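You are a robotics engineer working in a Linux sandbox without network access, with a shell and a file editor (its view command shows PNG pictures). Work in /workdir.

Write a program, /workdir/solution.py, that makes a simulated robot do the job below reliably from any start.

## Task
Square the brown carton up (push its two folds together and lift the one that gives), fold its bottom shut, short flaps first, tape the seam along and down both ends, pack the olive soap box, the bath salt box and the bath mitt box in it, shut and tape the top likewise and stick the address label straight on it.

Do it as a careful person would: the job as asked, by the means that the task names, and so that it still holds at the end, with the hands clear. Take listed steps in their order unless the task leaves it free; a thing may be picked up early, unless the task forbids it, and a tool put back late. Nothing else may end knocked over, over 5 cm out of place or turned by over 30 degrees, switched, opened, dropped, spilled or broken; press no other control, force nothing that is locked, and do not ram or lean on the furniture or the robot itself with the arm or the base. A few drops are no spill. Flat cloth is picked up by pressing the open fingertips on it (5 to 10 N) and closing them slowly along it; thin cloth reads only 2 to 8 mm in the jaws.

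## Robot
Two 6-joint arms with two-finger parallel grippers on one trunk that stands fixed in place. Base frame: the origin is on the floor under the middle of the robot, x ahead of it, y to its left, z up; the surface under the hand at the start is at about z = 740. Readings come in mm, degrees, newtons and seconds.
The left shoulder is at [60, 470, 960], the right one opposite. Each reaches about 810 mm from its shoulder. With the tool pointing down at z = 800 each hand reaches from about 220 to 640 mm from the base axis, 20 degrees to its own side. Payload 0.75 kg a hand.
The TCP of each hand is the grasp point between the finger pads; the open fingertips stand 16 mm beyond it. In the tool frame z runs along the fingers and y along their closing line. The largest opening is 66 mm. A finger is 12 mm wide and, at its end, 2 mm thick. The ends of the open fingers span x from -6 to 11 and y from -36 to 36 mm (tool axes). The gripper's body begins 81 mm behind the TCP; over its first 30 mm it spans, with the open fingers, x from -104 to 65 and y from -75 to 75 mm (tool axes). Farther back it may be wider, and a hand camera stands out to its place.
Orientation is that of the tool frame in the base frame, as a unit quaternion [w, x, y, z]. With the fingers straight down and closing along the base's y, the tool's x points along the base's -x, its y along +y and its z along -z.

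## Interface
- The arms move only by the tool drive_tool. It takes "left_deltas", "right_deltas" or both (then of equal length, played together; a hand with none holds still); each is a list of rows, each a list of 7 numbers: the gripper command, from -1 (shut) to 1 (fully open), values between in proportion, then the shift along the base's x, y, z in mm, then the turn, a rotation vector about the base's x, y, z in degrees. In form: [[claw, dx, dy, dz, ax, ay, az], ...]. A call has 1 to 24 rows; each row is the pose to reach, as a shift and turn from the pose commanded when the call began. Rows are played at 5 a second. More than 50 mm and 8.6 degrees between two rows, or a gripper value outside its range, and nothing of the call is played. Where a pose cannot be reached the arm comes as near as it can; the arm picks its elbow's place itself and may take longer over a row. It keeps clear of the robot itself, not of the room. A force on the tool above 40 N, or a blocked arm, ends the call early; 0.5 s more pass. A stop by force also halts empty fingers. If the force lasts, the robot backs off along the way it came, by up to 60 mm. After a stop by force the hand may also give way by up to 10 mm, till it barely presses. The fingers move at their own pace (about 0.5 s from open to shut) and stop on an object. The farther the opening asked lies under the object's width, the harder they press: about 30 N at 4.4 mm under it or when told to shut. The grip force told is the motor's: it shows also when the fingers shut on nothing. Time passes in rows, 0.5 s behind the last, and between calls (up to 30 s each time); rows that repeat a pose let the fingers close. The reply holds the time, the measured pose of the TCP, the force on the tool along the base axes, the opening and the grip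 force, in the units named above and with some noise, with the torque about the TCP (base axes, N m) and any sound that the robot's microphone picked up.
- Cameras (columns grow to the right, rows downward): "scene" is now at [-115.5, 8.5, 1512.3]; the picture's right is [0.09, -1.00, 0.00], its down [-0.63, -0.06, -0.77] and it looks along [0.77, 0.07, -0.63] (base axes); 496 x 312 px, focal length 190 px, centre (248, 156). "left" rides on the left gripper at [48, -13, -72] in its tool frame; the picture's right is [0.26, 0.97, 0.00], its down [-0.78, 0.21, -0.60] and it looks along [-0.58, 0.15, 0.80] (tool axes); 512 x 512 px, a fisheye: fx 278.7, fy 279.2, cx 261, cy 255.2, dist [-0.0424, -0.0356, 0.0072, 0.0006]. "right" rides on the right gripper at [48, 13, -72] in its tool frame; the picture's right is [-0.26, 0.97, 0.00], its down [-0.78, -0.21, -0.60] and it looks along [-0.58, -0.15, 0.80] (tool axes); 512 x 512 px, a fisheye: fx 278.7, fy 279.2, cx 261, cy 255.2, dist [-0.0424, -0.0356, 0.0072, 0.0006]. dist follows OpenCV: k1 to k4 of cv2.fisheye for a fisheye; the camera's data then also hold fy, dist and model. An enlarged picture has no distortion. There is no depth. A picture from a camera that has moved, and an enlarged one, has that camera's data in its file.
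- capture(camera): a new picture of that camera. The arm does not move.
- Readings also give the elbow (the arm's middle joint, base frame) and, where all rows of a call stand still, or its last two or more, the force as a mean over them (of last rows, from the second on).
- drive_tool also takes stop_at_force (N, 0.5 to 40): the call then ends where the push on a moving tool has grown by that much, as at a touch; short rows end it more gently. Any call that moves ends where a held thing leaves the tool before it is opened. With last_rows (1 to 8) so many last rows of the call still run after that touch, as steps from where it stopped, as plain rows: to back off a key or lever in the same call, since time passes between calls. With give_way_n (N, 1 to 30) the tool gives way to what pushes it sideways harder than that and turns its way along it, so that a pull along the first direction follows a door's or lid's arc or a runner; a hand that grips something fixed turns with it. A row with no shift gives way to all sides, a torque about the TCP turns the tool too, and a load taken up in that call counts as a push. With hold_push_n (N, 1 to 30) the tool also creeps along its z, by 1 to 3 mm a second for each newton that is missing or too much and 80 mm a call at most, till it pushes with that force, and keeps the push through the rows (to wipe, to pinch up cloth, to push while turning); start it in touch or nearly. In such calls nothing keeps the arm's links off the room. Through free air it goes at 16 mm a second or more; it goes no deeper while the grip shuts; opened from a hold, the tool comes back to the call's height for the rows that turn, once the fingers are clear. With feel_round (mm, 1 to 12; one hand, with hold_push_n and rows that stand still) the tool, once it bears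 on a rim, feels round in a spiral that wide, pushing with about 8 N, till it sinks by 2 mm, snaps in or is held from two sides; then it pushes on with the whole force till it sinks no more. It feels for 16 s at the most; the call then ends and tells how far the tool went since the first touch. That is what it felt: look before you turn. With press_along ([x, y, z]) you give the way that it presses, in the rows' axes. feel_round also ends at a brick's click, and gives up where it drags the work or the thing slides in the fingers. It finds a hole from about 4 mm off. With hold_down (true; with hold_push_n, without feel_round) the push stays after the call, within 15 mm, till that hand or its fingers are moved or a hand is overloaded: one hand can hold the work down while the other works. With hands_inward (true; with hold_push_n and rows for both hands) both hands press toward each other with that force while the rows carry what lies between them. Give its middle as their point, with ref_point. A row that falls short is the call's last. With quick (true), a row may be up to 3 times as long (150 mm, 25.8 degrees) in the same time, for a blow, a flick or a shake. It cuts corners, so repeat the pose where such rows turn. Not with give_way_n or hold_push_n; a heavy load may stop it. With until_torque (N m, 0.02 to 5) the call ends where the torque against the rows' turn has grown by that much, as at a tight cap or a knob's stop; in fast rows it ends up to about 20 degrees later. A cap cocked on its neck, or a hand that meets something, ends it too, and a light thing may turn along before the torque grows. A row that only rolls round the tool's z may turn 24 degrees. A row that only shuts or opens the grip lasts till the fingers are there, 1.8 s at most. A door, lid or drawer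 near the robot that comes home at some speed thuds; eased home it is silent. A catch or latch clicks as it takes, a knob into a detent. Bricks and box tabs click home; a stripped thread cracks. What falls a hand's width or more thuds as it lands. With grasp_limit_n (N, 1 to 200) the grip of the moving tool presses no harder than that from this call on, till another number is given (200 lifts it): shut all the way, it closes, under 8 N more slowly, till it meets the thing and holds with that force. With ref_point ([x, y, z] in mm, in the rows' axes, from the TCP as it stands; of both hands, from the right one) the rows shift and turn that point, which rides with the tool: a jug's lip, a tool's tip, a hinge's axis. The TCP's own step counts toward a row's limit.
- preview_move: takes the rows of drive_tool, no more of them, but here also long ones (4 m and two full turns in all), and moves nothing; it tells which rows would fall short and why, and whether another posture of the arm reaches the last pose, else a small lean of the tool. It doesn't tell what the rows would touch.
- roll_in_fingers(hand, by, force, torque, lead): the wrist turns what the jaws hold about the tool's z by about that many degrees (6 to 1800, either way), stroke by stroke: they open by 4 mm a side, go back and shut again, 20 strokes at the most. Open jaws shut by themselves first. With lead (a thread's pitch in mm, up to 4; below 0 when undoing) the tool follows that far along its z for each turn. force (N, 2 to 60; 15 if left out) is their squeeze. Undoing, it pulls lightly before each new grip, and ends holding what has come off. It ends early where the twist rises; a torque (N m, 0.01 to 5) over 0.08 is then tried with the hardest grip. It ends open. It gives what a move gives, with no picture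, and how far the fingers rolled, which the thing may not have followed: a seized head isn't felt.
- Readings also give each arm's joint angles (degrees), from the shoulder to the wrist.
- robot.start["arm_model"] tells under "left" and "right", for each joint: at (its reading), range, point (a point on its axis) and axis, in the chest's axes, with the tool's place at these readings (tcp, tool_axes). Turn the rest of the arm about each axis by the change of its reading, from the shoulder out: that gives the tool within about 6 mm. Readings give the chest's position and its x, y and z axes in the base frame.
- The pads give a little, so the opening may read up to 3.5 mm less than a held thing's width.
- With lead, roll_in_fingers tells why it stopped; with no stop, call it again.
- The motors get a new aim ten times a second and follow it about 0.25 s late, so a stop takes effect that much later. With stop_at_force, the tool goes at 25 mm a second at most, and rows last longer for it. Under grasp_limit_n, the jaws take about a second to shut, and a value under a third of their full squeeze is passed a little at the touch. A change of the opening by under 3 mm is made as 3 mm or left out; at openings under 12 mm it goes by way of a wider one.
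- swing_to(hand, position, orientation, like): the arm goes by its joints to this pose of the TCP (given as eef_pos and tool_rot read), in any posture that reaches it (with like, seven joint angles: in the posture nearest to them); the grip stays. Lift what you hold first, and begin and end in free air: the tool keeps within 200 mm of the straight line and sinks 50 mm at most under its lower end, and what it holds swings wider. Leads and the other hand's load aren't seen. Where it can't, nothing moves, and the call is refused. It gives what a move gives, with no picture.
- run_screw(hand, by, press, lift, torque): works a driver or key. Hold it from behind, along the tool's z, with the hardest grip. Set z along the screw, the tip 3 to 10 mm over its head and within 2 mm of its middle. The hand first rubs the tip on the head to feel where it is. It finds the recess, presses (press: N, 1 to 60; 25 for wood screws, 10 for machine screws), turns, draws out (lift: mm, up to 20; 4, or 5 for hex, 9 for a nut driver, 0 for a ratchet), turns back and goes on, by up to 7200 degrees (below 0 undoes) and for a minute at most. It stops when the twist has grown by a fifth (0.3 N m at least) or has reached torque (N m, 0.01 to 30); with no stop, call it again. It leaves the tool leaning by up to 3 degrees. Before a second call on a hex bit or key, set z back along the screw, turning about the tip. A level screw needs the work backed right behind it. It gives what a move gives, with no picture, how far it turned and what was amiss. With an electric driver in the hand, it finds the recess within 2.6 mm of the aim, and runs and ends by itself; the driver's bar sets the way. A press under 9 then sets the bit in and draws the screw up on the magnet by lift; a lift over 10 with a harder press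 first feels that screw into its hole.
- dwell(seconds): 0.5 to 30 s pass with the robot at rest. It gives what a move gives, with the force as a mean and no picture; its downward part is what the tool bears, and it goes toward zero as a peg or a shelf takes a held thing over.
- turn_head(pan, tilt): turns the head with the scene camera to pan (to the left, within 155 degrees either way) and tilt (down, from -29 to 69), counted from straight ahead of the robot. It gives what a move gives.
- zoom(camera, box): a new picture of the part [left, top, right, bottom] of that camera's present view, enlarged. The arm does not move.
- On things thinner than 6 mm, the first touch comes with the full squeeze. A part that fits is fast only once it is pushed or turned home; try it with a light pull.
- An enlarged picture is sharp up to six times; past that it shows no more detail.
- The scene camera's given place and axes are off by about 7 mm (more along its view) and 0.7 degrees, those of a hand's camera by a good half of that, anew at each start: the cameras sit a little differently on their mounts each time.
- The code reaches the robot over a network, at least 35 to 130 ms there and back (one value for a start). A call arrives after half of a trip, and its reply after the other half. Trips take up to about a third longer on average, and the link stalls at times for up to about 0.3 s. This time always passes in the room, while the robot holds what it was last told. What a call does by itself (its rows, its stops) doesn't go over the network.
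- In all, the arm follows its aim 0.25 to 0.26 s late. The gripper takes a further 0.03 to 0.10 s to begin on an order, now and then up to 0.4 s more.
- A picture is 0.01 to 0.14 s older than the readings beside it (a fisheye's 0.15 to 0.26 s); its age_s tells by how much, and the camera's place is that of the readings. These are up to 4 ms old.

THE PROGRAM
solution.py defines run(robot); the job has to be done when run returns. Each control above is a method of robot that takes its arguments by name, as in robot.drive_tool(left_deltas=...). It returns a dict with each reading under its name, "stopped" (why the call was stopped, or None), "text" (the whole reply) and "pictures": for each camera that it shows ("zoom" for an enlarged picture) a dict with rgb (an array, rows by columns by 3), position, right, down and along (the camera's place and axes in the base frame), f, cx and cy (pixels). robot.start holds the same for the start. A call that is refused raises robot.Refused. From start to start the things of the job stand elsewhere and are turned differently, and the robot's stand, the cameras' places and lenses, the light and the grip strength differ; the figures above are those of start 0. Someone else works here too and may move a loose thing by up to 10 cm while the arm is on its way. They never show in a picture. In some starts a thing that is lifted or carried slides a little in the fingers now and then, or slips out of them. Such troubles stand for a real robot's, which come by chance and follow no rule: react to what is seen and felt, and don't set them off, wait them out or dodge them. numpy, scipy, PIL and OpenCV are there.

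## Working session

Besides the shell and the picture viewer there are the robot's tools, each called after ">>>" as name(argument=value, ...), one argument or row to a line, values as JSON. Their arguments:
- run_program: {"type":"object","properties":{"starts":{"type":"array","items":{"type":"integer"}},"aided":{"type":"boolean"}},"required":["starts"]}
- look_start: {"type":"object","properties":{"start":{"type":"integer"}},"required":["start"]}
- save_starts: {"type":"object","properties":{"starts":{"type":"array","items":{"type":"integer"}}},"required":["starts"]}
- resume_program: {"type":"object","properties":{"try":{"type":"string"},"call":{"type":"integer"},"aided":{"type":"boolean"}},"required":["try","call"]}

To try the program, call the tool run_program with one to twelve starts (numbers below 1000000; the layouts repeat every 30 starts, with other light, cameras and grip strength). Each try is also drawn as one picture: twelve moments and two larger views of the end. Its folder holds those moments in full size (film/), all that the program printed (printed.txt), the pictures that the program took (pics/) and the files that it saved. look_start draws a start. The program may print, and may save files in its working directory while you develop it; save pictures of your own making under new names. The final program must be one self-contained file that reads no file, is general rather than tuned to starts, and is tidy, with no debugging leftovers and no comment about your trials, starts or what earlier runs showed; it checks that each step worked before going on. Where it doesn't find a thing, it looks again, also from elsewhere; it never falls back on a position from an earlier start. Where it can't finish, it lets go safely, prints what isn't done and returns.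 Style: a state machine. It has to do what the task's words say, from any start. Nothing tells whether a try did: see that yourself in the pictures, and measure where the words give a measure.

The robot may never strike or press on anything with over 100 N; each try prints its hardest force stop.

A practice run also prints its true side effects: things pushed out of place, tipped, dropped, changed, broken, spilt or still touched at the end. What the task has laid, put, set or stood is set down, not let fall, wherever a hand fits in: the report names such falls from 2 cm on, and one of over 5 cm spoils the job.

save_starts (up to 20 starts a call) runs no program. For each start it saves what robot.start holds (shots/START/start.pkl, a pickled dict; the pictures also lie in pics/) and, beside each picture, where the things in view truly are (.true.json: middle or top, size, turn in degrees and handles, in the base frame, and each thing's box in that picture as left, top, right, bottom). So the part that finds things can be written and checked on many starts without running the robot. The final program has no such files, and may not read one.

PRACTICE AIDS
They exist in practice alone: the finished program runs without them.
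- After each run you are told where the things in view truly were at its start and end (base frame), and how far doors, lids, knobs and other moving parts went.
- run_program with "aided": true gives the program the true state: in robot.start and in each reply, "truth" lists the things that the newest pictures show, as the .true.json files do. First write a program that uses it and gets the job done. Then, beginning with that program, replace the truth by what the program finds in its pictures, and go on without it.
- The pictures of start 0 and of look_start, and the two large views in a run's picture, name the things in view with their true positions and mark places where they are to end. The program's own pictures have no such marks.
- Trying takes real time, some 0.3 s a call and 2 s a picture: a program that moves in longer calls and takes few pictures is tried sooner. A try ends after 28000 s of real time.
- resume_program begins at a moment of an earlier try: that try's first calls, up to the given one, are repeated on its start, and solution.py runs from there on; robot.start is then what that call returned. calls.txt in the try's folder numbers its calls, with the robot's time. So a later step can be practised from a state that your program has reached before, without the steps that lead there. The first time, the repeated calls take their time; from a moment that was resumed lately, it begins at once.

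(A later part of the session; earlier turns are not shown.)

```bash
cd /workdir && ls && wc -l src/*.py dev.py tools/*
```

```text
__pycache__
dev.py
lib.py
lib2.py
pics
runs
shots
solution.py
src
start0
tools
v
   437 src/a_base.py
   227 src/b_model.py
   399 src/c_eye.py
   718 src/c_job.py
   129 dev.py
    26 tools/cal.py
    14 tools/dat.py
    28 tools/dry.py
   107 tools/dry2.py
     2 tools/dryall.sh
     7 tools/dryres.py
     8 tools/drysol.py
    31 tools/fitj.py
    19 tools/fitj2.py
    21 tools/fitk.py
    17 tools/lanes.py
     6 tools/last.sh
    22 tools/maps.py
    18 tools/mont.py
    20 tools/plan.py
    16 tools/sag.py
    18 tools/scan.py
    10 tools/summ.py
    40 tools/tips.py
    19 tools/vis.py
  2359 total
```

```bash
cd /workdir && cat src/a_base.py
```

```text
"""Squares a flat carton, tapes its bottom, packs three boxes, tapes its top and labels it.

Millimetres, degrees and newtons throughout, in the robot's base frame.
"""
import itertools
import math
import re
from dataclasses import dataclass, field, replace
from functools import cached_property

import cv2
import numpy as np
from scipy.optimize import least_squares
from scipy.spatial.transform import Rotation

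# ---------------------------------------------------------------- geometry

EX, EY, EZ = np.eye(3)
LEFT, RIGHT = "left", "right"


class Trouble(Exception):
    """A step cannot be done as things stand."""


def vec(*values):
    return np.array(values, float)


def norm(v):
    return float(np.linalg.norm(v))


def unit(v):
    return np.asarray(v, float) / norm(v)


def sin(angle):
    return math.sin(math.radians(angle))


def cos(angle):
    return math.cos(math.radians(angle))


def heading(angle):
    return vec(cos(angle), sin(angle), 0)


def bearing(v):
    return math.degrees(math.atan2(v[1], v[0]))


def wrap(angle, period=360.0):
    return (angle + period / 2) % period - period / 2


def turn_by(rotvec):
    return Rotation.from_rotvec(rotvec, degrees=True).as_matrix()


def turn(axis, angle):
    return turn_by(unit(axis) * angle)


def turn_between(start, end):
    return Rotation.from_matrix(end @ start.T).as_rotvec(degrees=True)


def tool(azimuth, tilt, roll=0.0):
    """Fingers down, their tips swung out by tilt toward azimuth, rolled about themselves."""
    return turn(EZ, azimuth) @ turn(EY, 180 - tilt) @ turn(EZ, roll)


def tool_along(fingers, closing):
    z = unit(fingers)
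    y = unit(closing - z * (z @ closing))
    return np.column_stack([np.cross(y, z), y, z])


def tool_leaning(direction, lean, sideways=0.0, closing=None):
    """Fingers down, their tips swung by lean along direction and by sideways to the left of it."""
    left = np.cross(EZ, direction)
    fingers = (sin(lean) * direction - cos(lean) * EZ) * cos(sideways) + sin(sideways) * left
    return tool_along(fingers, direction * cos(lean) + EZ * sin(lean) if closing is None else closing)


def rolled(rot, angle):
    return rot @ turn(EZ, angle)


def wrench(force, lever=(0, 0, 0)):
    return np.concatenate([force, np.cross(lever, force)])


# ---------------------------------------------------------------- arms

TABLE = 740.0
TIP = 16.0
OPENING = 66.0
SHUT, OPEN = -1.0, 1.0
UPPER_ARM, FOREARM, ELBOW_OFFSET = 305.9, 300.0, 11.31
PAD_MIDDLE = vec(3.3, 0, 0)
HAND = vec(0, 0, 199.7) + PAD_MIDDLE
JOINT_LOW, JOINT_HIGH = vec(-175, -102, 14, -172, -103, -172), vec(175, 69, 176, 172, 124, 172)
JOINT_STIFFNESS = vec(55, 265, 227, 25, 110, 10) * math.radians(1) * 1000
JOINT_STEP = vec(7, 7, 10, 14, 10, 16)
EASY_BEND, LEAST_BEND = 54.0, 36.0
MAX_ROWS = 24
NO_LOAD = np.zeros(6)
TRUNK_EDGE_X, TRUNK_EDGE_Z = 167.0, 825.0
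HAND_BALLS = np.array([(0, 40, -72, 55), (0, -40, -72, 55), (-91, 0, -108, 39), (0, 0, -152, 58), (0, 0, -195, 44)])


def hand_balls(aim):
    return aim.pos + (HAND_BALLS[:, :3] - PAD_MIDDLE) @ aim.rot.T


def trunk_gap(aim):
    beyond = np.maximum(hand_balls(aim)[:, [0, 2]] - (TRUNK_EDGE_X, TRUNK_EDGE_Z), 0)
    return np.min(np.hypot(*beyond.T) - HAND_BALLS[:, 3])


def hand_gap(one, other):
    distances = np.linalg.norm(hand_balls(one)[:, None] - hand_balls(other), axis=2)
    return np.min(distances - HAND_BALLS[:, 3:] - HAND_BALLS[:, 3])


def jaws(width):
    return float(np.clip(2 * width / OPENING - 1, SHUT, OPEN))


@dataclass
class Aim:
    """A waypoint: TCP pose, grip and the wrench that the hand exerts. None keeps the last value."""
    pos: np.ndarray = None
    rot: np.ndarray = None
    grip: float = None
    load: np.ndarray = None

    def after(self, last):
        pairs = zip(vars(self).values(), vars(last).values())
        return Aim(*(old if new is None else new for new, old in pairs))

    def toward(self, other, share):
        return Aim(self.pos + share * (other.pos - self.pos),
                   turn_by(share * turn_between(self.rot, other.rot)) @ self.rot,
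                   other.grip, self.load + share * (other.load - self.load))


def tip_at(point, rot, force=(0, 0, 0), grip=None):
    """Aim that puts the fingertips at point, where they exert force."""
    lever = TIP * rot[:, 2]
    return Aim(point - lever, rot, grip, wrench(np.asarray(force, float), lever))


class Arm:
    """Kinematics of one arm, and the commands that make up for its sag, friction and softness.

    Poses and joint angles are the true ones, which lie by offset off those that the robot reads.
    """

    def __init__(self, side):
        self.side = side
        self.sign = 1 if side == RIGHT else -1
        self.shoulder = vec(60, -470 * self.sign, 960)
        self.pos = self.rot = self.joints = self.width = self.reading = None
        self.aim = self.planned = self.commanded = self.sent = None
        self.offset, self.drag, self.trim = np.zeros((3, 6))

    def read(self, reply):
        w, x, y, z = reply[self.side + "_tool_rot"]
        self.reading = (np.array(reply[self.side + "_eef_pos"], float), Rotation.from_quat([x, y, z, w]).as_matrix(),
                        np.delete(np.array(reply[self.side + "_joint angles"], float), 2))
        self.width = reply[self.side + "_width"]
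        self.pos, self.rot, self.joints = self.true_state(self.reading, self.offset)

    def true_state(self, reading, offset):
        pos, rot, q = reading
        (read_pos, read_rot), (true_pos, true_rot) = self.chain(q)[:2], self.chain(q + offset)[:2]
        return pos + rot @ PAD_MIDDLE + true_pos - read_pos, true_rot @ read_rot.T @ rot, q + offset

    def as_read(self, q):
        return Aim(*self.chain(q - self.offset)[:2])

    def as_sent(self, q):
        read = self.as_read(q)
        return read.pos - read.rot @ PAD_MIDDLE, read.rot

    def adopt_reading(self, grip):
        self.aim = Aim(self.pos, self.rot, grip, NO_LOAD)
        self.planned = self.commanded = self.joints
        self.sent = self.reading[:2]

    def set_offset(self, offset):
        change, self.offset = offset - self.offset, offset
        self.planned, self.commanded = self.planned + change, self.commanded + change
        self.aim = Aim(*self.chain(self.planned)[:2]).after(self.aim)
        self.pos, self.rot, self.joints = self.true_state(self.reading, offset)

    @property
    def tip(self):
        return self.pos + TIP * self.rot[:, 2]

    @property
    def lag(self):
        return self.aim.pos - self.pos

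    def chain(self, q):
        """TCP position and rotation, and each joint's axis and a point on it."""
        base = turn(EZ, self.sign * q[0])
        out, across = base[:, 0], base[:, 1]
        rise, pitch = 90 - ELBOW_OFFSET - q[1], 90 - q[1] - q[2]
        elbow = self.shoulder + UPPER_ARM * (out * cos(rise) + EZ * sin(rise))
        forearm = base @ turn(EY, -pitch) @ turn(EX, self.sign * q[3])
        wrist = elbow + FOREARM * forearm[:, 0]
        rot = forearm @ turn(EY, q[4] + 90) @ turn(EZ, self.sign * q[5])
        axes = np.array([self.sign * EZ, across, across, self.sign * forearm[:, 0], forearm[:, 1],
                         self.sign * rot[:, 2]])
        points = np.array([self.shoulder, self.shoulder, elbow, wrist, wrist, wrist])
        return wrist + rot @ HAND, rot, axes, points

    def solve(self, pos, rot, near=None, flex_sign=1):
        """Joint angles for a pose, or None; the wrist is bent as it is in near, or else by flex_sign."""
        reach = pos - rot @ HAND - self.shoulder
        span = norm(reach)
        if not 60 < span < UPPER_ARM + FOREARM - 1:
            return None
        lift = math.acos((UPPER_ARM ** 2 + span ** 2 - FOREARM ** 2) / (2 * UPPER_ARM * span))
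        bend = math.acos((UPPER_ARM ** 2 + FOREARM ** 2 - span ** 2) / (2 * UPPER_ARM * FOREARM))
        rise = math.degrees(math.asin(reach[2] / span) + lift)
        pitch = rise - 180 + math.degrees(bend)
        local = (turn(EZ, bearing(reach)) @ turn(EY, -pitch)).T @ rot
        options = []
        for side in (flex_sign, -flex_sign):
            flex = side * math.degrees(math.acos(np.clip(local[0, 2], -1, 1)))
            twist = math.degrees(math.atan2(side * local[1, 2], -side * local[2, 2]))
            roll = bearing(((turn(EX, twist) @ turn(EY, flex + 90)).T @ local)[:, 0])
            options.append(vec(self.sign * bearing(reach), 90 - ELBOW_OFFSET - rise,
                               rise + ELBOW_OFFSET - pitch, self.sign * twist, flex, self.sign * roll))
        q = options[0] if near is None else min(options, key=lambda o: abs(wrap(o[3] - near[3])))
        return q if np.all((JOINT_LOW < q - self.offset) & (q - self.offset < JOINT_HIGH)) else None

    def least_bend(self, aims, flex_sign=1, beside=None):
        """How far the elbow stays bent along aims; 0 if they cannot be followed, or not beside (other arm, its aims).

        The robot keeps its hands off itself by its readings, so there has to be room by these as well as in truth.
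        """
        others = [(aim, beside[0].as_read(beside[0].solve(aim.pos, aim.rot))) for aim in beside[1]] if beside else []
        last, near, least = self.aim, None, 180.0
        for aim in aims:
            last = aim.after(last)
            q = self.solve(last.pos, last.rot, near, flex_sign)
            if q is None or abs(q[4]) < 8 or (near is not None and np.abs(q - near).max() > 120):
                return 0.0
            read = self.as_read(q)
            if min(trunk_gap(last) + 4, trunk_gap(read)) < 8 or any(
                    min(hand_gap(last, other) + 4, hand_gap(read, other_read)) < 4 for other, other_read in others):
                return 0.0
            near, least = q, min(least, q[2])
        return least

    def yielding(self, q, load):
        """How far the joints give under a load."""
        pos, _, axes, points = self.chain(q)
        return (np.cross(axes, pos - points) @ load[:3] + axes @ load[3:]) / JOINT_STIFFNESS

    def sag_and_friction(self, q):
        _, rot, axes, _ = self.chain(q)
        z, x = axes @ np.cross(EZ, rot[:, 2]), axes @ np.cross(EZ, rot[:, 0])
        upper, fore = sin(q[1] + ELBOW_OFFSET), sin(q[1] + q[2])
        sag = vec(0, 0.948 * upper + 0.78 * fore + 0.132 * z[2] - 0.168, 0.228 * fore + 0.138 * z[2] + 0.168,
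                  0.468 * z[3] - 0.048 * x[3] - 0.03, 0.14 * z[4] - 0.077 * x[4] - 0.017, -0.17 * x[5] - 0.02)
        friction = vec(0.13, 0.216 + 0.519 * abs(sag[1]), 0.42, 0.15 + 0.19 * abs(sag[3]), 0.23, 0.14)
        return sag, 0.9 * friction

    def advance(self, aim, q=None):
        """Take aim as the next one, and return the joint angles to command for it."""
        q = self.solve(aim.pos, aim.rot, self.planned) if q is None else q
        if q is None:
            raise Trouble(f"the {self.side} arm cannot reach {np.round(aim.pos)}")
        loaded = q + self.yielding(q, aim.load)
        travel = loaded - self.planned - self.yielding(self.planned, self.aim.load)
        self.drag = np.clip(self.drag + travel / 0.08, -1, 1)
        self.aim, self.planned = aim, q
        sag, friction = self.sag_and_friction(q)
        return loaded - sag + friction * self.drag + self.trim

    def deltas(self, rows):
        """Rows of joint angles and grip, in the form that drive_tool takes."""
        (pos, rot), poses = self.sent, [self.as_sent(row[:6]) for row in rows]
        self.commanded, self.sent = rows[-1][:6], poses[-1]
        return [[float(row[6]), *(p - pos).tolist(), *turn_between(rot, r).tolist()] for row, (p, r) in zip(rows, poses)]

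    def correct(self):
        """Learn from where the joints have come to rest."""
        q = self.solve(self.pos, self.rot, self.planned)
        error = self.planned - (self.joints if q is None else q)
        for j in np.flatnonzero(np.abs(error) > 0.05):
            if error[j] * self.drag[j] > 0 and abs(self.drag[j]) > 0.5:
                self.trim[j] += np.clip(error[j], -1.5, 1.5)
            else:
                self.drag[j] = 0.8 * np.sign(error[j])


def sample(track, time):
    index = min(max(math.ceil(time - 1e-9), 1), len(track) - 1)
    share = np.clip(index - time, 0, 1)
    return np.append(track[index, :6] + share * (track[index - 1, :6] - track[index, :6]), track[index, 6])


def eased(tracks, start, end, care):
    """Times along the tracks for one call. A straight elbow that starts abruptly reads as a blow."""
    times = [start, start]
    while times[-1] < end and len(times) < MAX_ROWS + 2:
        rate = 1 / care
        for track in tracks:
            before, here, ahead = (sample(track, t)[:6] for t in (times[-2], times[-1], times[-1] + 1))
            step = np.abs(ahead - here) + 1e-9
            speed = max((here[2] - before[2]) * np.sign(ahead[2] - here[2]), 0)
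            top_speed = np.interp(here[2], (45, 60, 75, 100), (1.2, 2.4, 4.5, 10)) / care
            rate = min(rate, min(speed + top_speed / 2, top_speed) / step[2], np.min(JOINT_STEP / step))
        times.append(min(times[-1] + rate, end))
    return times[2:]


class Rig:
    """Both arms of the robot."""

    def __init__(self, robot):
        self.robot = robot
        self.left, self.right = Arm(LEFT), Arm(RIGHT)
        self.rips = 0
        self.read(robot.start)
        for arm in self.arms:
            arm.adopt_reading(jaws(arm.width))

    @property
    def arms(self):
        return self.left, self.right

    def read(self, reply):
        for arm in self.arms:
            arm.read(reply)
        self.rips += len(re.findall(r"\brip\b", reply["text"]))
        return reply

    def wait(self, seconds):
        parts = math.ceil(seconds / 30)
        for _ in range(parts):
            self.read(self.robot.dwell(seconds=seconds / parts))

    def swing(self, arm, aim, flex_sign=1):
        """Through free air, by the joints."""
        aim = replace(aim.after(arm.aim), grip=arm.aim.grip)
        q = arm.solve(aim.pos, aim.rot, flex_sign=flex_sign)
        if q is None:
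            raise Trouble(f"the {arm.side} arm cannot reach {np.round(aim.pos)}")
        arm.trim = np.zeros(6)
        arm.commanded = arm.advance(aim, q)
        arm.sent = pos, rot = arm.as_sent(arm.commanded)
        x, y, z, w = Rotation.from_matrix(rot).as_quat().tolist()
        reply = self.read(self.robot.swing_to(hand=arm.side, position=pos.tolist(), orientation=[w, x, y, z],
                                              like=np.insert(q - arm.offset, 2, 0).tolist()))
        if reply["stopped"]:
            self.give_up(reply["stopped"])

    def move(self, routes, step=28.0, swivel=6.0, pause=0, **options):
        """Drive the arms along their waypoints together, in rows of at most step and swivel."""
        routes = {arm: route if isinstance(route, list) else [route] for arm, route in routes.items()}
        rows = {arm: [] for arm in routes}
        for i in range(max(map(len, routes.values()))):
            legs = {arm: (arm.aim, route[min(i, len(route) - 1)].after(arm.aim)) for arm, route in routes.items()}
            count = max(max(norm(b.pos - a.pos) / step, norm(turn_between(a.rot, b.rot)) / swivel,
                            norm(b.load[:3] - a.load[:3]) / 4, 1) for a, b in legs.values())
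            count = math.ceil(count - 1e-6)
            for arm, (a, b) in legs.items():
                for j in range(count):
                    rows[arm].append(np.append(arm.advance(a.toward(b, (j + 1) / count)), b.grip))
        self.play({arm: poses + poses[-1:] * pause for arm, poses in rows.items()}, options)

    def play(self, rows, options, care=1):
        """Send rows of joint angles and grip. After a stop by force, go on more gently, twice at most."""
        tracks = {arm: np.array([np.append(arm.commanded, track[0][6]), *track]) for arm, track in rows.items()}
        end, now = len(next(iter(rows.values()))), 0.0
        while now < end:
            times = eased(tracks.values(), now, end, care)
            deltas = {arm.side + "_deltas": arm.deltas([sample(track, t) for t in times]) for arm, track in tracks.items()}
            reply = self.read(self.robot.drive_tool(**deltas, **options))
            forced = re.search(r"row (\d+).*the force on the tool passed", reply["stopped"] or "")
            if forced and care < 4:
                return self.play(self.remainder(tracks, max(int(times[int(forced[1]) - 1]) - 2, 0)), options, 2 * care)
            if reply["stopped"] or "out of reach" in reply["text"]:
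                self.give_up(reply["stopped"] or "out of reach")
            now = times[-1]

    def remainder(self, tracks, first):
        """Rows that lead both arms from where they were stopped back onto their tracks."""
        count, rows = len(next(iter(tracks.values()))) - first, {}
        for arm in self.arms:
            rest = tracks[arm][first:] if arm in tracks else np.tile(np.append(arm.commanded, arm.aim.grip), (count, 1))
            rows[arm] = [*np.linspace(np.append(arm.joints, rest[0, 6]), rest[0], 4)[1:-1], *rest]
            arm.commanded, arm.sent = arm.joints, arm.reading[:2]
        return rows

    def give_up(self, reason):
        for arm in self.arms:
            arm.adopt_reading(arm.aim.grip)
        raise Trouble(f"a move was stopped ({reason})")

    def go(self, arm, *route, **options):
        self.move({arm: list(route)}, **options)

    def shift(self, arm, offset, **options):
        self.go(arm, Aim(arm.aim.pos + offset), **options)

    def grip(self, arm, grip, **options):
        self.go(arm, Aim(grip=grip), pause=4, **options)

    def settle(self, *arms, tolerance=1.0):
        for _ in range(4):
            astray = [arm for arm in arms if norm(arm.lag) > tolerance]
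            if not astray:
                return
            if any(norm(arm.lag) > 14 for arm in astray):
                self.give_up("something is in the way")
            for arm in astray:
                arm.correct()
            self.move({arm: Aim() for arm in astray})

    def press(self, arm, force):
        """Push with the fingertips from where they are."""
        self.go(arm, tip_at(arm.pos + TIP * arm.aim.rot[:, 2], arm.aim.rot, force))

    def relax(self, *arms):
        self.move({arm: Aim(load=NO_LOAD) for arm in arms})
```

```bash
cd /workdir && cat src/b_model.py
```

```text
# ---------------------------------------------------------------- the things

LENGTH, WIDTH, HEIGHT, FLAP, CARD = 200.0, 140.0, 96.0, 70.0, 3.5
FRONT, RIGHT_WALL, BACK, LEFT_WALL = range(4)
BOTTOM, TOP = -1, 1
BACK_BOTTOM = (BACK, BOTTOM)
WORK_HEADING = 150.0


@dataclass
class Carton:
    """Origin: middle of the front wall's inner face. Axes: along it, bottom to top, and inward."""
    origin: np.ndarray
    axes: np.ndarray
    shear: float = 2.0
    flaps: dict = field(default_factory=lambda: {(w, e): 0.0 for w in range(4) for e in (BOTTOM, TOP)})

    def point(self, u, v, w):
        return self.origin + self.axes @ vec(u, v, w)

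    @property
    def middle(self):
        return self.point(WIDTH / 2 * cos(self.shear), 0, WIDTH / 2 * sin(self.shear))

    def wall_frame(self, wall):
        """Middle of a wall's inner face, the vector along it and its outward normal."""
        long, short = self.axes @ vec(LENGTH, 0, 0), self.axes @ vec(cos(self.shear), 0, sin(self.shear)) * WIDTH
        along, across = ((long, -short), (short, long), (-long, short), (-short, -long))[wall]
        return self.middle + across / 2, along, np.cross(self.axes[:, 1], unit(along))

    def flap_frame(self, flap):
        """Middle of a flap's hinge, the vector along it, the way to its free edge and its outward normal."""
        middle, along, normal = self.wall_frame(flap[0])
        axial, angle = flap[1] * self.axes[:, 1], self.flaps[flap]
        return (middle + axial * (HEIGHT / 2 - flap[0] % 2 * CARD), along, axial * cos(angle) - normal * sin(angle),
                normal * cos(angle) + axial * sin(angle))

    def panels(self):
        """Corners of the inner faces of all walls and flaps, and their outward normals."""
        short = WIDTH * vec(cos(self.shear), 0, sin(self.shear))
        starts = np.array([-LENGTH / 2 * EX, LENGTH / 2 * EX, LENGTH / 2 * EX + short, short - LENGTH / 2 * EX])
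        ends = starts[[1, 2, 3, 0]]
        outward = (ends - starts)[:, ::-1] * (1, 0, -1) / vec(LENGTH, WIDTH, LENGTH, WIDTH)[:, None]
        half = (HEIGHT / 2 - vec(0, CARD, 0, CARD))[:, None] * EY
        faces, normals = [[starts - half, ends - half, ends + half, starts + half]], [outward]
        for end in (BOTTOM, TOP):
            angles = np.radians([[self.flaps[wall, end]] for wall in range(4)])
            out, hinge = (FLAP - 1) * (end * EY * np.cos(angles) - outward * np.sin(angles)), end * half
            faces.append([starts + hinge, ends + hinge, ends + hinge + out, starts + hinge + out])
            normals.append(outward * np.cos(angles) + end * EY * np.sin(angles))
        return self.origin + np.hstack(faces).swapaxes(0, 1) @ self.axes.T, np.vstack(normals) @ self.axes.T

    def with_flaps(self, angles):
        return replace(self, flaps={**self.flaps, **angles})

    def moved(self, spot, angle):
        """The same carton, slid to spot and turned by angle."""
        spin = turn(EZ, angle)
        return replace(self, origin=np.append(spot[:2], self.middle[2]) + spin @ (self.origin - self.middle), axes=spin @ self.axes)

    def standing(self, spot, direction, bottom_up):
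        u, v = -heading(direction), -EZ if bottom_up else EZ
        moved = replace(self, origin=np.zeros(3), axes=np.column_stack([u, v, np.cross(u, v)]))
        height = HEIGHT / 2 + (FLAP if bottom_up else 2 * CARD)
        return replace(moved, origin=vec(spot[0], spot[1], TABLE + height) - moved.middle)


@dataclass(frozen=True)
class BoxKind:
    """Its length, thickness and height; its place along the carton; the hand's tilts that fit in there."""
    name: str
    colour: str
    size: tuple
    slot: float
    tilts: tuple


BOARD = (180, 220, 8)
BOX_FACES = np.array([(1, 3, 7, 5), (0, 1, 3, 2), (4, 5, 7, 6), (0, 1, 5, 4), (2, 3, 7, 6)])
BOXES = (BoxKind("olive soap box", "green", (85, 36, 56), -2, ((3, 0), (6, 3), (8, 6))),
         BoxKind("bath salt box", "pink", (70, 42, 66), 48, ((3, 10), (5, 15), (8, 20))),
         BoxKind("bath mitt box", "blue", (100, 30, 62), -50, ((3, -10), (3, -5), (3, 0), (8, 0))))


@dataclass
class Box:
    kind: BoxKind
    top: np.ndarray
    yaw: float

    @property
    def corners(self):
        signs = np.array([(i, j, k) for i in (-0.5, 0.5) for j in (-0.5, 0.5) for k in (-1, 0)])
        return self.top + signs * self.kind.size @ turn(EZ, self.yaw).T


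LABEL_LENGTH, LABEL_WIDTH, LABEL_PINCH, FEEDER_Z = 90.0, 60.0, 13.0, TABLE + 75


@dataclass
class Label:
    """Along points from the end that is pinched to the other one."""
    middle: np.ndarray
    along: np.ndarray

    @property
    def corners(self):
        across = np.cross(EZ, self.along)
        return np.array([self.middle + (i * LABEL_LENGTH * self.along + j * LABEL_WIDTH * across) / 2
                         for i, j in ((-1, -1), (1, -1), (1, 1), (-1, 1))])

    def pinched(self, grasp):
        pitch, aside, roll = grasp
        rot = tool(bearing(self.along), 90 - pitch, roll)
        return tip_at(self.middle - (LABEL_LENGTH / 2 - LABEL_PINCH) * self.along, turn(rot[:, 1] * np.sign(rot[2, 1]), aside) @ rot)


GUN_WEIGHT, ROLLER_RADIUS, GUN_TILT, GUN_LYING_Z = 5.0, 12.5, 30.0, TABLE + 29
ROLLER, GUN_MASS_CENTRE, GUN_GRASP = vec(137, -51, 0), vec(15, -5, 0), vec(-54, -18, -21)
GUN_NOSE, ROLL, ROLL_RADIUS = vec(144, -58, -29), vec(32, 8, 0), 52.5


def cylinder(middle, radius, half_length):
    return np.array([middle + radius * heading(a) + end * half_length * EZ for a in range(0, 360, 18) for end in (-1, 1)])


HANDLE_SHAPE = np.array([(x + math.copysign(dx, x + 94), -18 + y * dy, z * dz) for x in (-150, -38) for y in (-1, 1) for z in (-1, 1)
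                         for dx, dy, dz in ((3, 8, 12), (0, 11, 12), (0, 8, 15))])
HUB_SHAPE, ROLL_SHAPE = cylinder(ROLL + 25 * EZ, 37, 0.5), cylinder(ROLL, ROLL_RADIUS, 24)
ROLLER_SHAPE = cylinder(ROLLER, ROLLER_RADIUS, 25)


@dataclass
class Gun:
    """Axes: from handle to nose, from roller to blade, and upward as it lies. Once held, also the tool's pose in these."""
    origin: np.ndarray
    axes: np.ndarray
    hand_pos: np.ndarray = None
    hand_rot: np.ndarray = None

    def aim(self, roller, axes, force=(0, 0, 0), borne=1.0):
        """Aim that carries the gun with its roller at a point, where it exerts force."""
        lever = axes @ (ROLLER - self.hand_pos)
        load = wrench(borne * GUN_WEIGHT * EZ, axes @ (GUN_MASS_CENTRE - self.hand_pos)) + wrench(np.asarray(force, float), lever)
        return Aim(roller - lever, axes @ self.hand_rot, SHUT, load)

    def hanging(self, roller, run, lean, force=(0, 0, 0)):
        """The same with the nose down and the handle leaning ahead along run."""
        nose, up = -sin(lean) * run - cos(lean) * EZ, np.cross(EZ, run)
        return self.aim(roller, np.column_stack([nose, np.cross(up, nose), up]), force)

    def tipped(self, angle, height=0.0):
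        """Aim with the gun tipped up on its nose, where it lies: so its weight does not twist it in the jaws."""
        axes = turn(EZ, -0.65 * angle) @ turn(self.axes @ heading(55), angle) @ self.axes
        nose = self.origin + self.axes @ GUN_NOSE + height * EZ
        return self.aim(nose + axes @ (ROLLER - GUN_NOSE), axes, (0, 0, 0 if height else -2))


def outline(middle, yaw, size):
    """Points round a level rectangle."""
    steps = np.linspace(-0.5, 0.5, 15)
    edges = np.array([point for end in (-0.5, 0.5) for step in steps for point in ((end, step), (step, end))])
    return middle + (edges * size[:2]) @ turn(EZ, yaw)[:, :2].T


@dataclass
class Lane:
    """The free part of the table: x of its front and back, y of what bounds it on either side."""
    front: float
    back: float
    gun: Gun
    boxes: list

    @property
    def gun_side(self):
        return (self.gun.origin + self.gun.axes @ ROLL)[1] + ROLL_RADIUS

    @property
    def box_side(self):
        return min(box.corners[:, 1].min() for box in self.boxes)

    @property
    def board(self):
        """Points round the board that the boxes stand on."""
        return outline(np.mean([box.top for box in self.boxes], axis=0), self.boxes[0].yaw, BOARD)

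    def flat_place(self, carton):
        """Where the flat carton lies free, with room for a finger beside its right fold; None if it does so now."""
        gun = self.gun
        roll = gun.origin + (ROLL + ROLL_RADIUS * np.array([heading(a) for a in range(0, 360, 10)])) @ gun.axes.T
        handle = outline(gun.origin + gun.axes @ vec(-94, -18, 0), bearing(gun.axes[:, 0]), (118, 22))
        things = np.vstack([self.board, roll, handle])

        def cost(place):
            x, y, yaw = place
            local = (things - (x, y, 0)) @ turn(EZ, yaw)
            beyond = np.abs(local[:, :2] - (WIDTH / 2, 0)) - ((LENGTH + WIDTH) / 2, HEIGHT / 2 + FLAP)
            finger = np.hypot(local[:, 0] - LENGTH / 2 - WIDTH - 18, local[:, 1] + 34).min()
            far = x + HEIGHT / 2 + FLAP + max(-100 * cos(yaw), 240 * cos(yaw))
            lacking = vec(14 - beyond.max(axis=1).min(), 42 - finger, far + 8 - self.back, self.front + 142 - x - 60 * cos(yaw))
            return np.sum(np.maximum(lacking, 0) ** 2) + ((x - 450) / 4) ** 2 + ((yaw + 90) / 1.5) ** 2 + ((y - 40) / 25) ** 2

        x, y, yaw = min(itertools.product(range(410, 491, 10), range(-60, 280, 6), (-98, -94, -90, -86, -82)), key=cost)
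        if cost((*carton.origin[:2], bearing(carton.axes[:, 0]))) > cost((x, y, yaw)) + 45:
            return Carton(vec(x, y, TABLE + CARD), turn(EZ, yaw))

    def squaring_place(self):
        low, high = self.gun_side + 205, self.box_side - 215
        x = min(max(450, self.front + 142), self.back - 126)
        return vec(x, np.clip(0, low, high) if low < high else (low + high) / 2, TABLE + CARD)

    def standing_place(self, wish, leftmost):
        """A spot for the standing carton and the heading of its seam."""
        x = max(360, self.front + 86)
        y = max(min(wish - (x - 360) / 2, leftmost), self.gun.origin[1] + 192)
        return vec(x, y, TABLE), WORK_HEADING + 0.06 * max(y, 0)

    def taping_place(self):
        return self.standing_place(-5, self.box_side - 200)

    def turning_place(self):
        spot, _ = self.taping_place()
        return np.maximum(spot, (385, -np.inf, 0)), 162.0

    def packing_place(self):
        return self.standing_place(25, self.board[:, 1].min() - 122)
```

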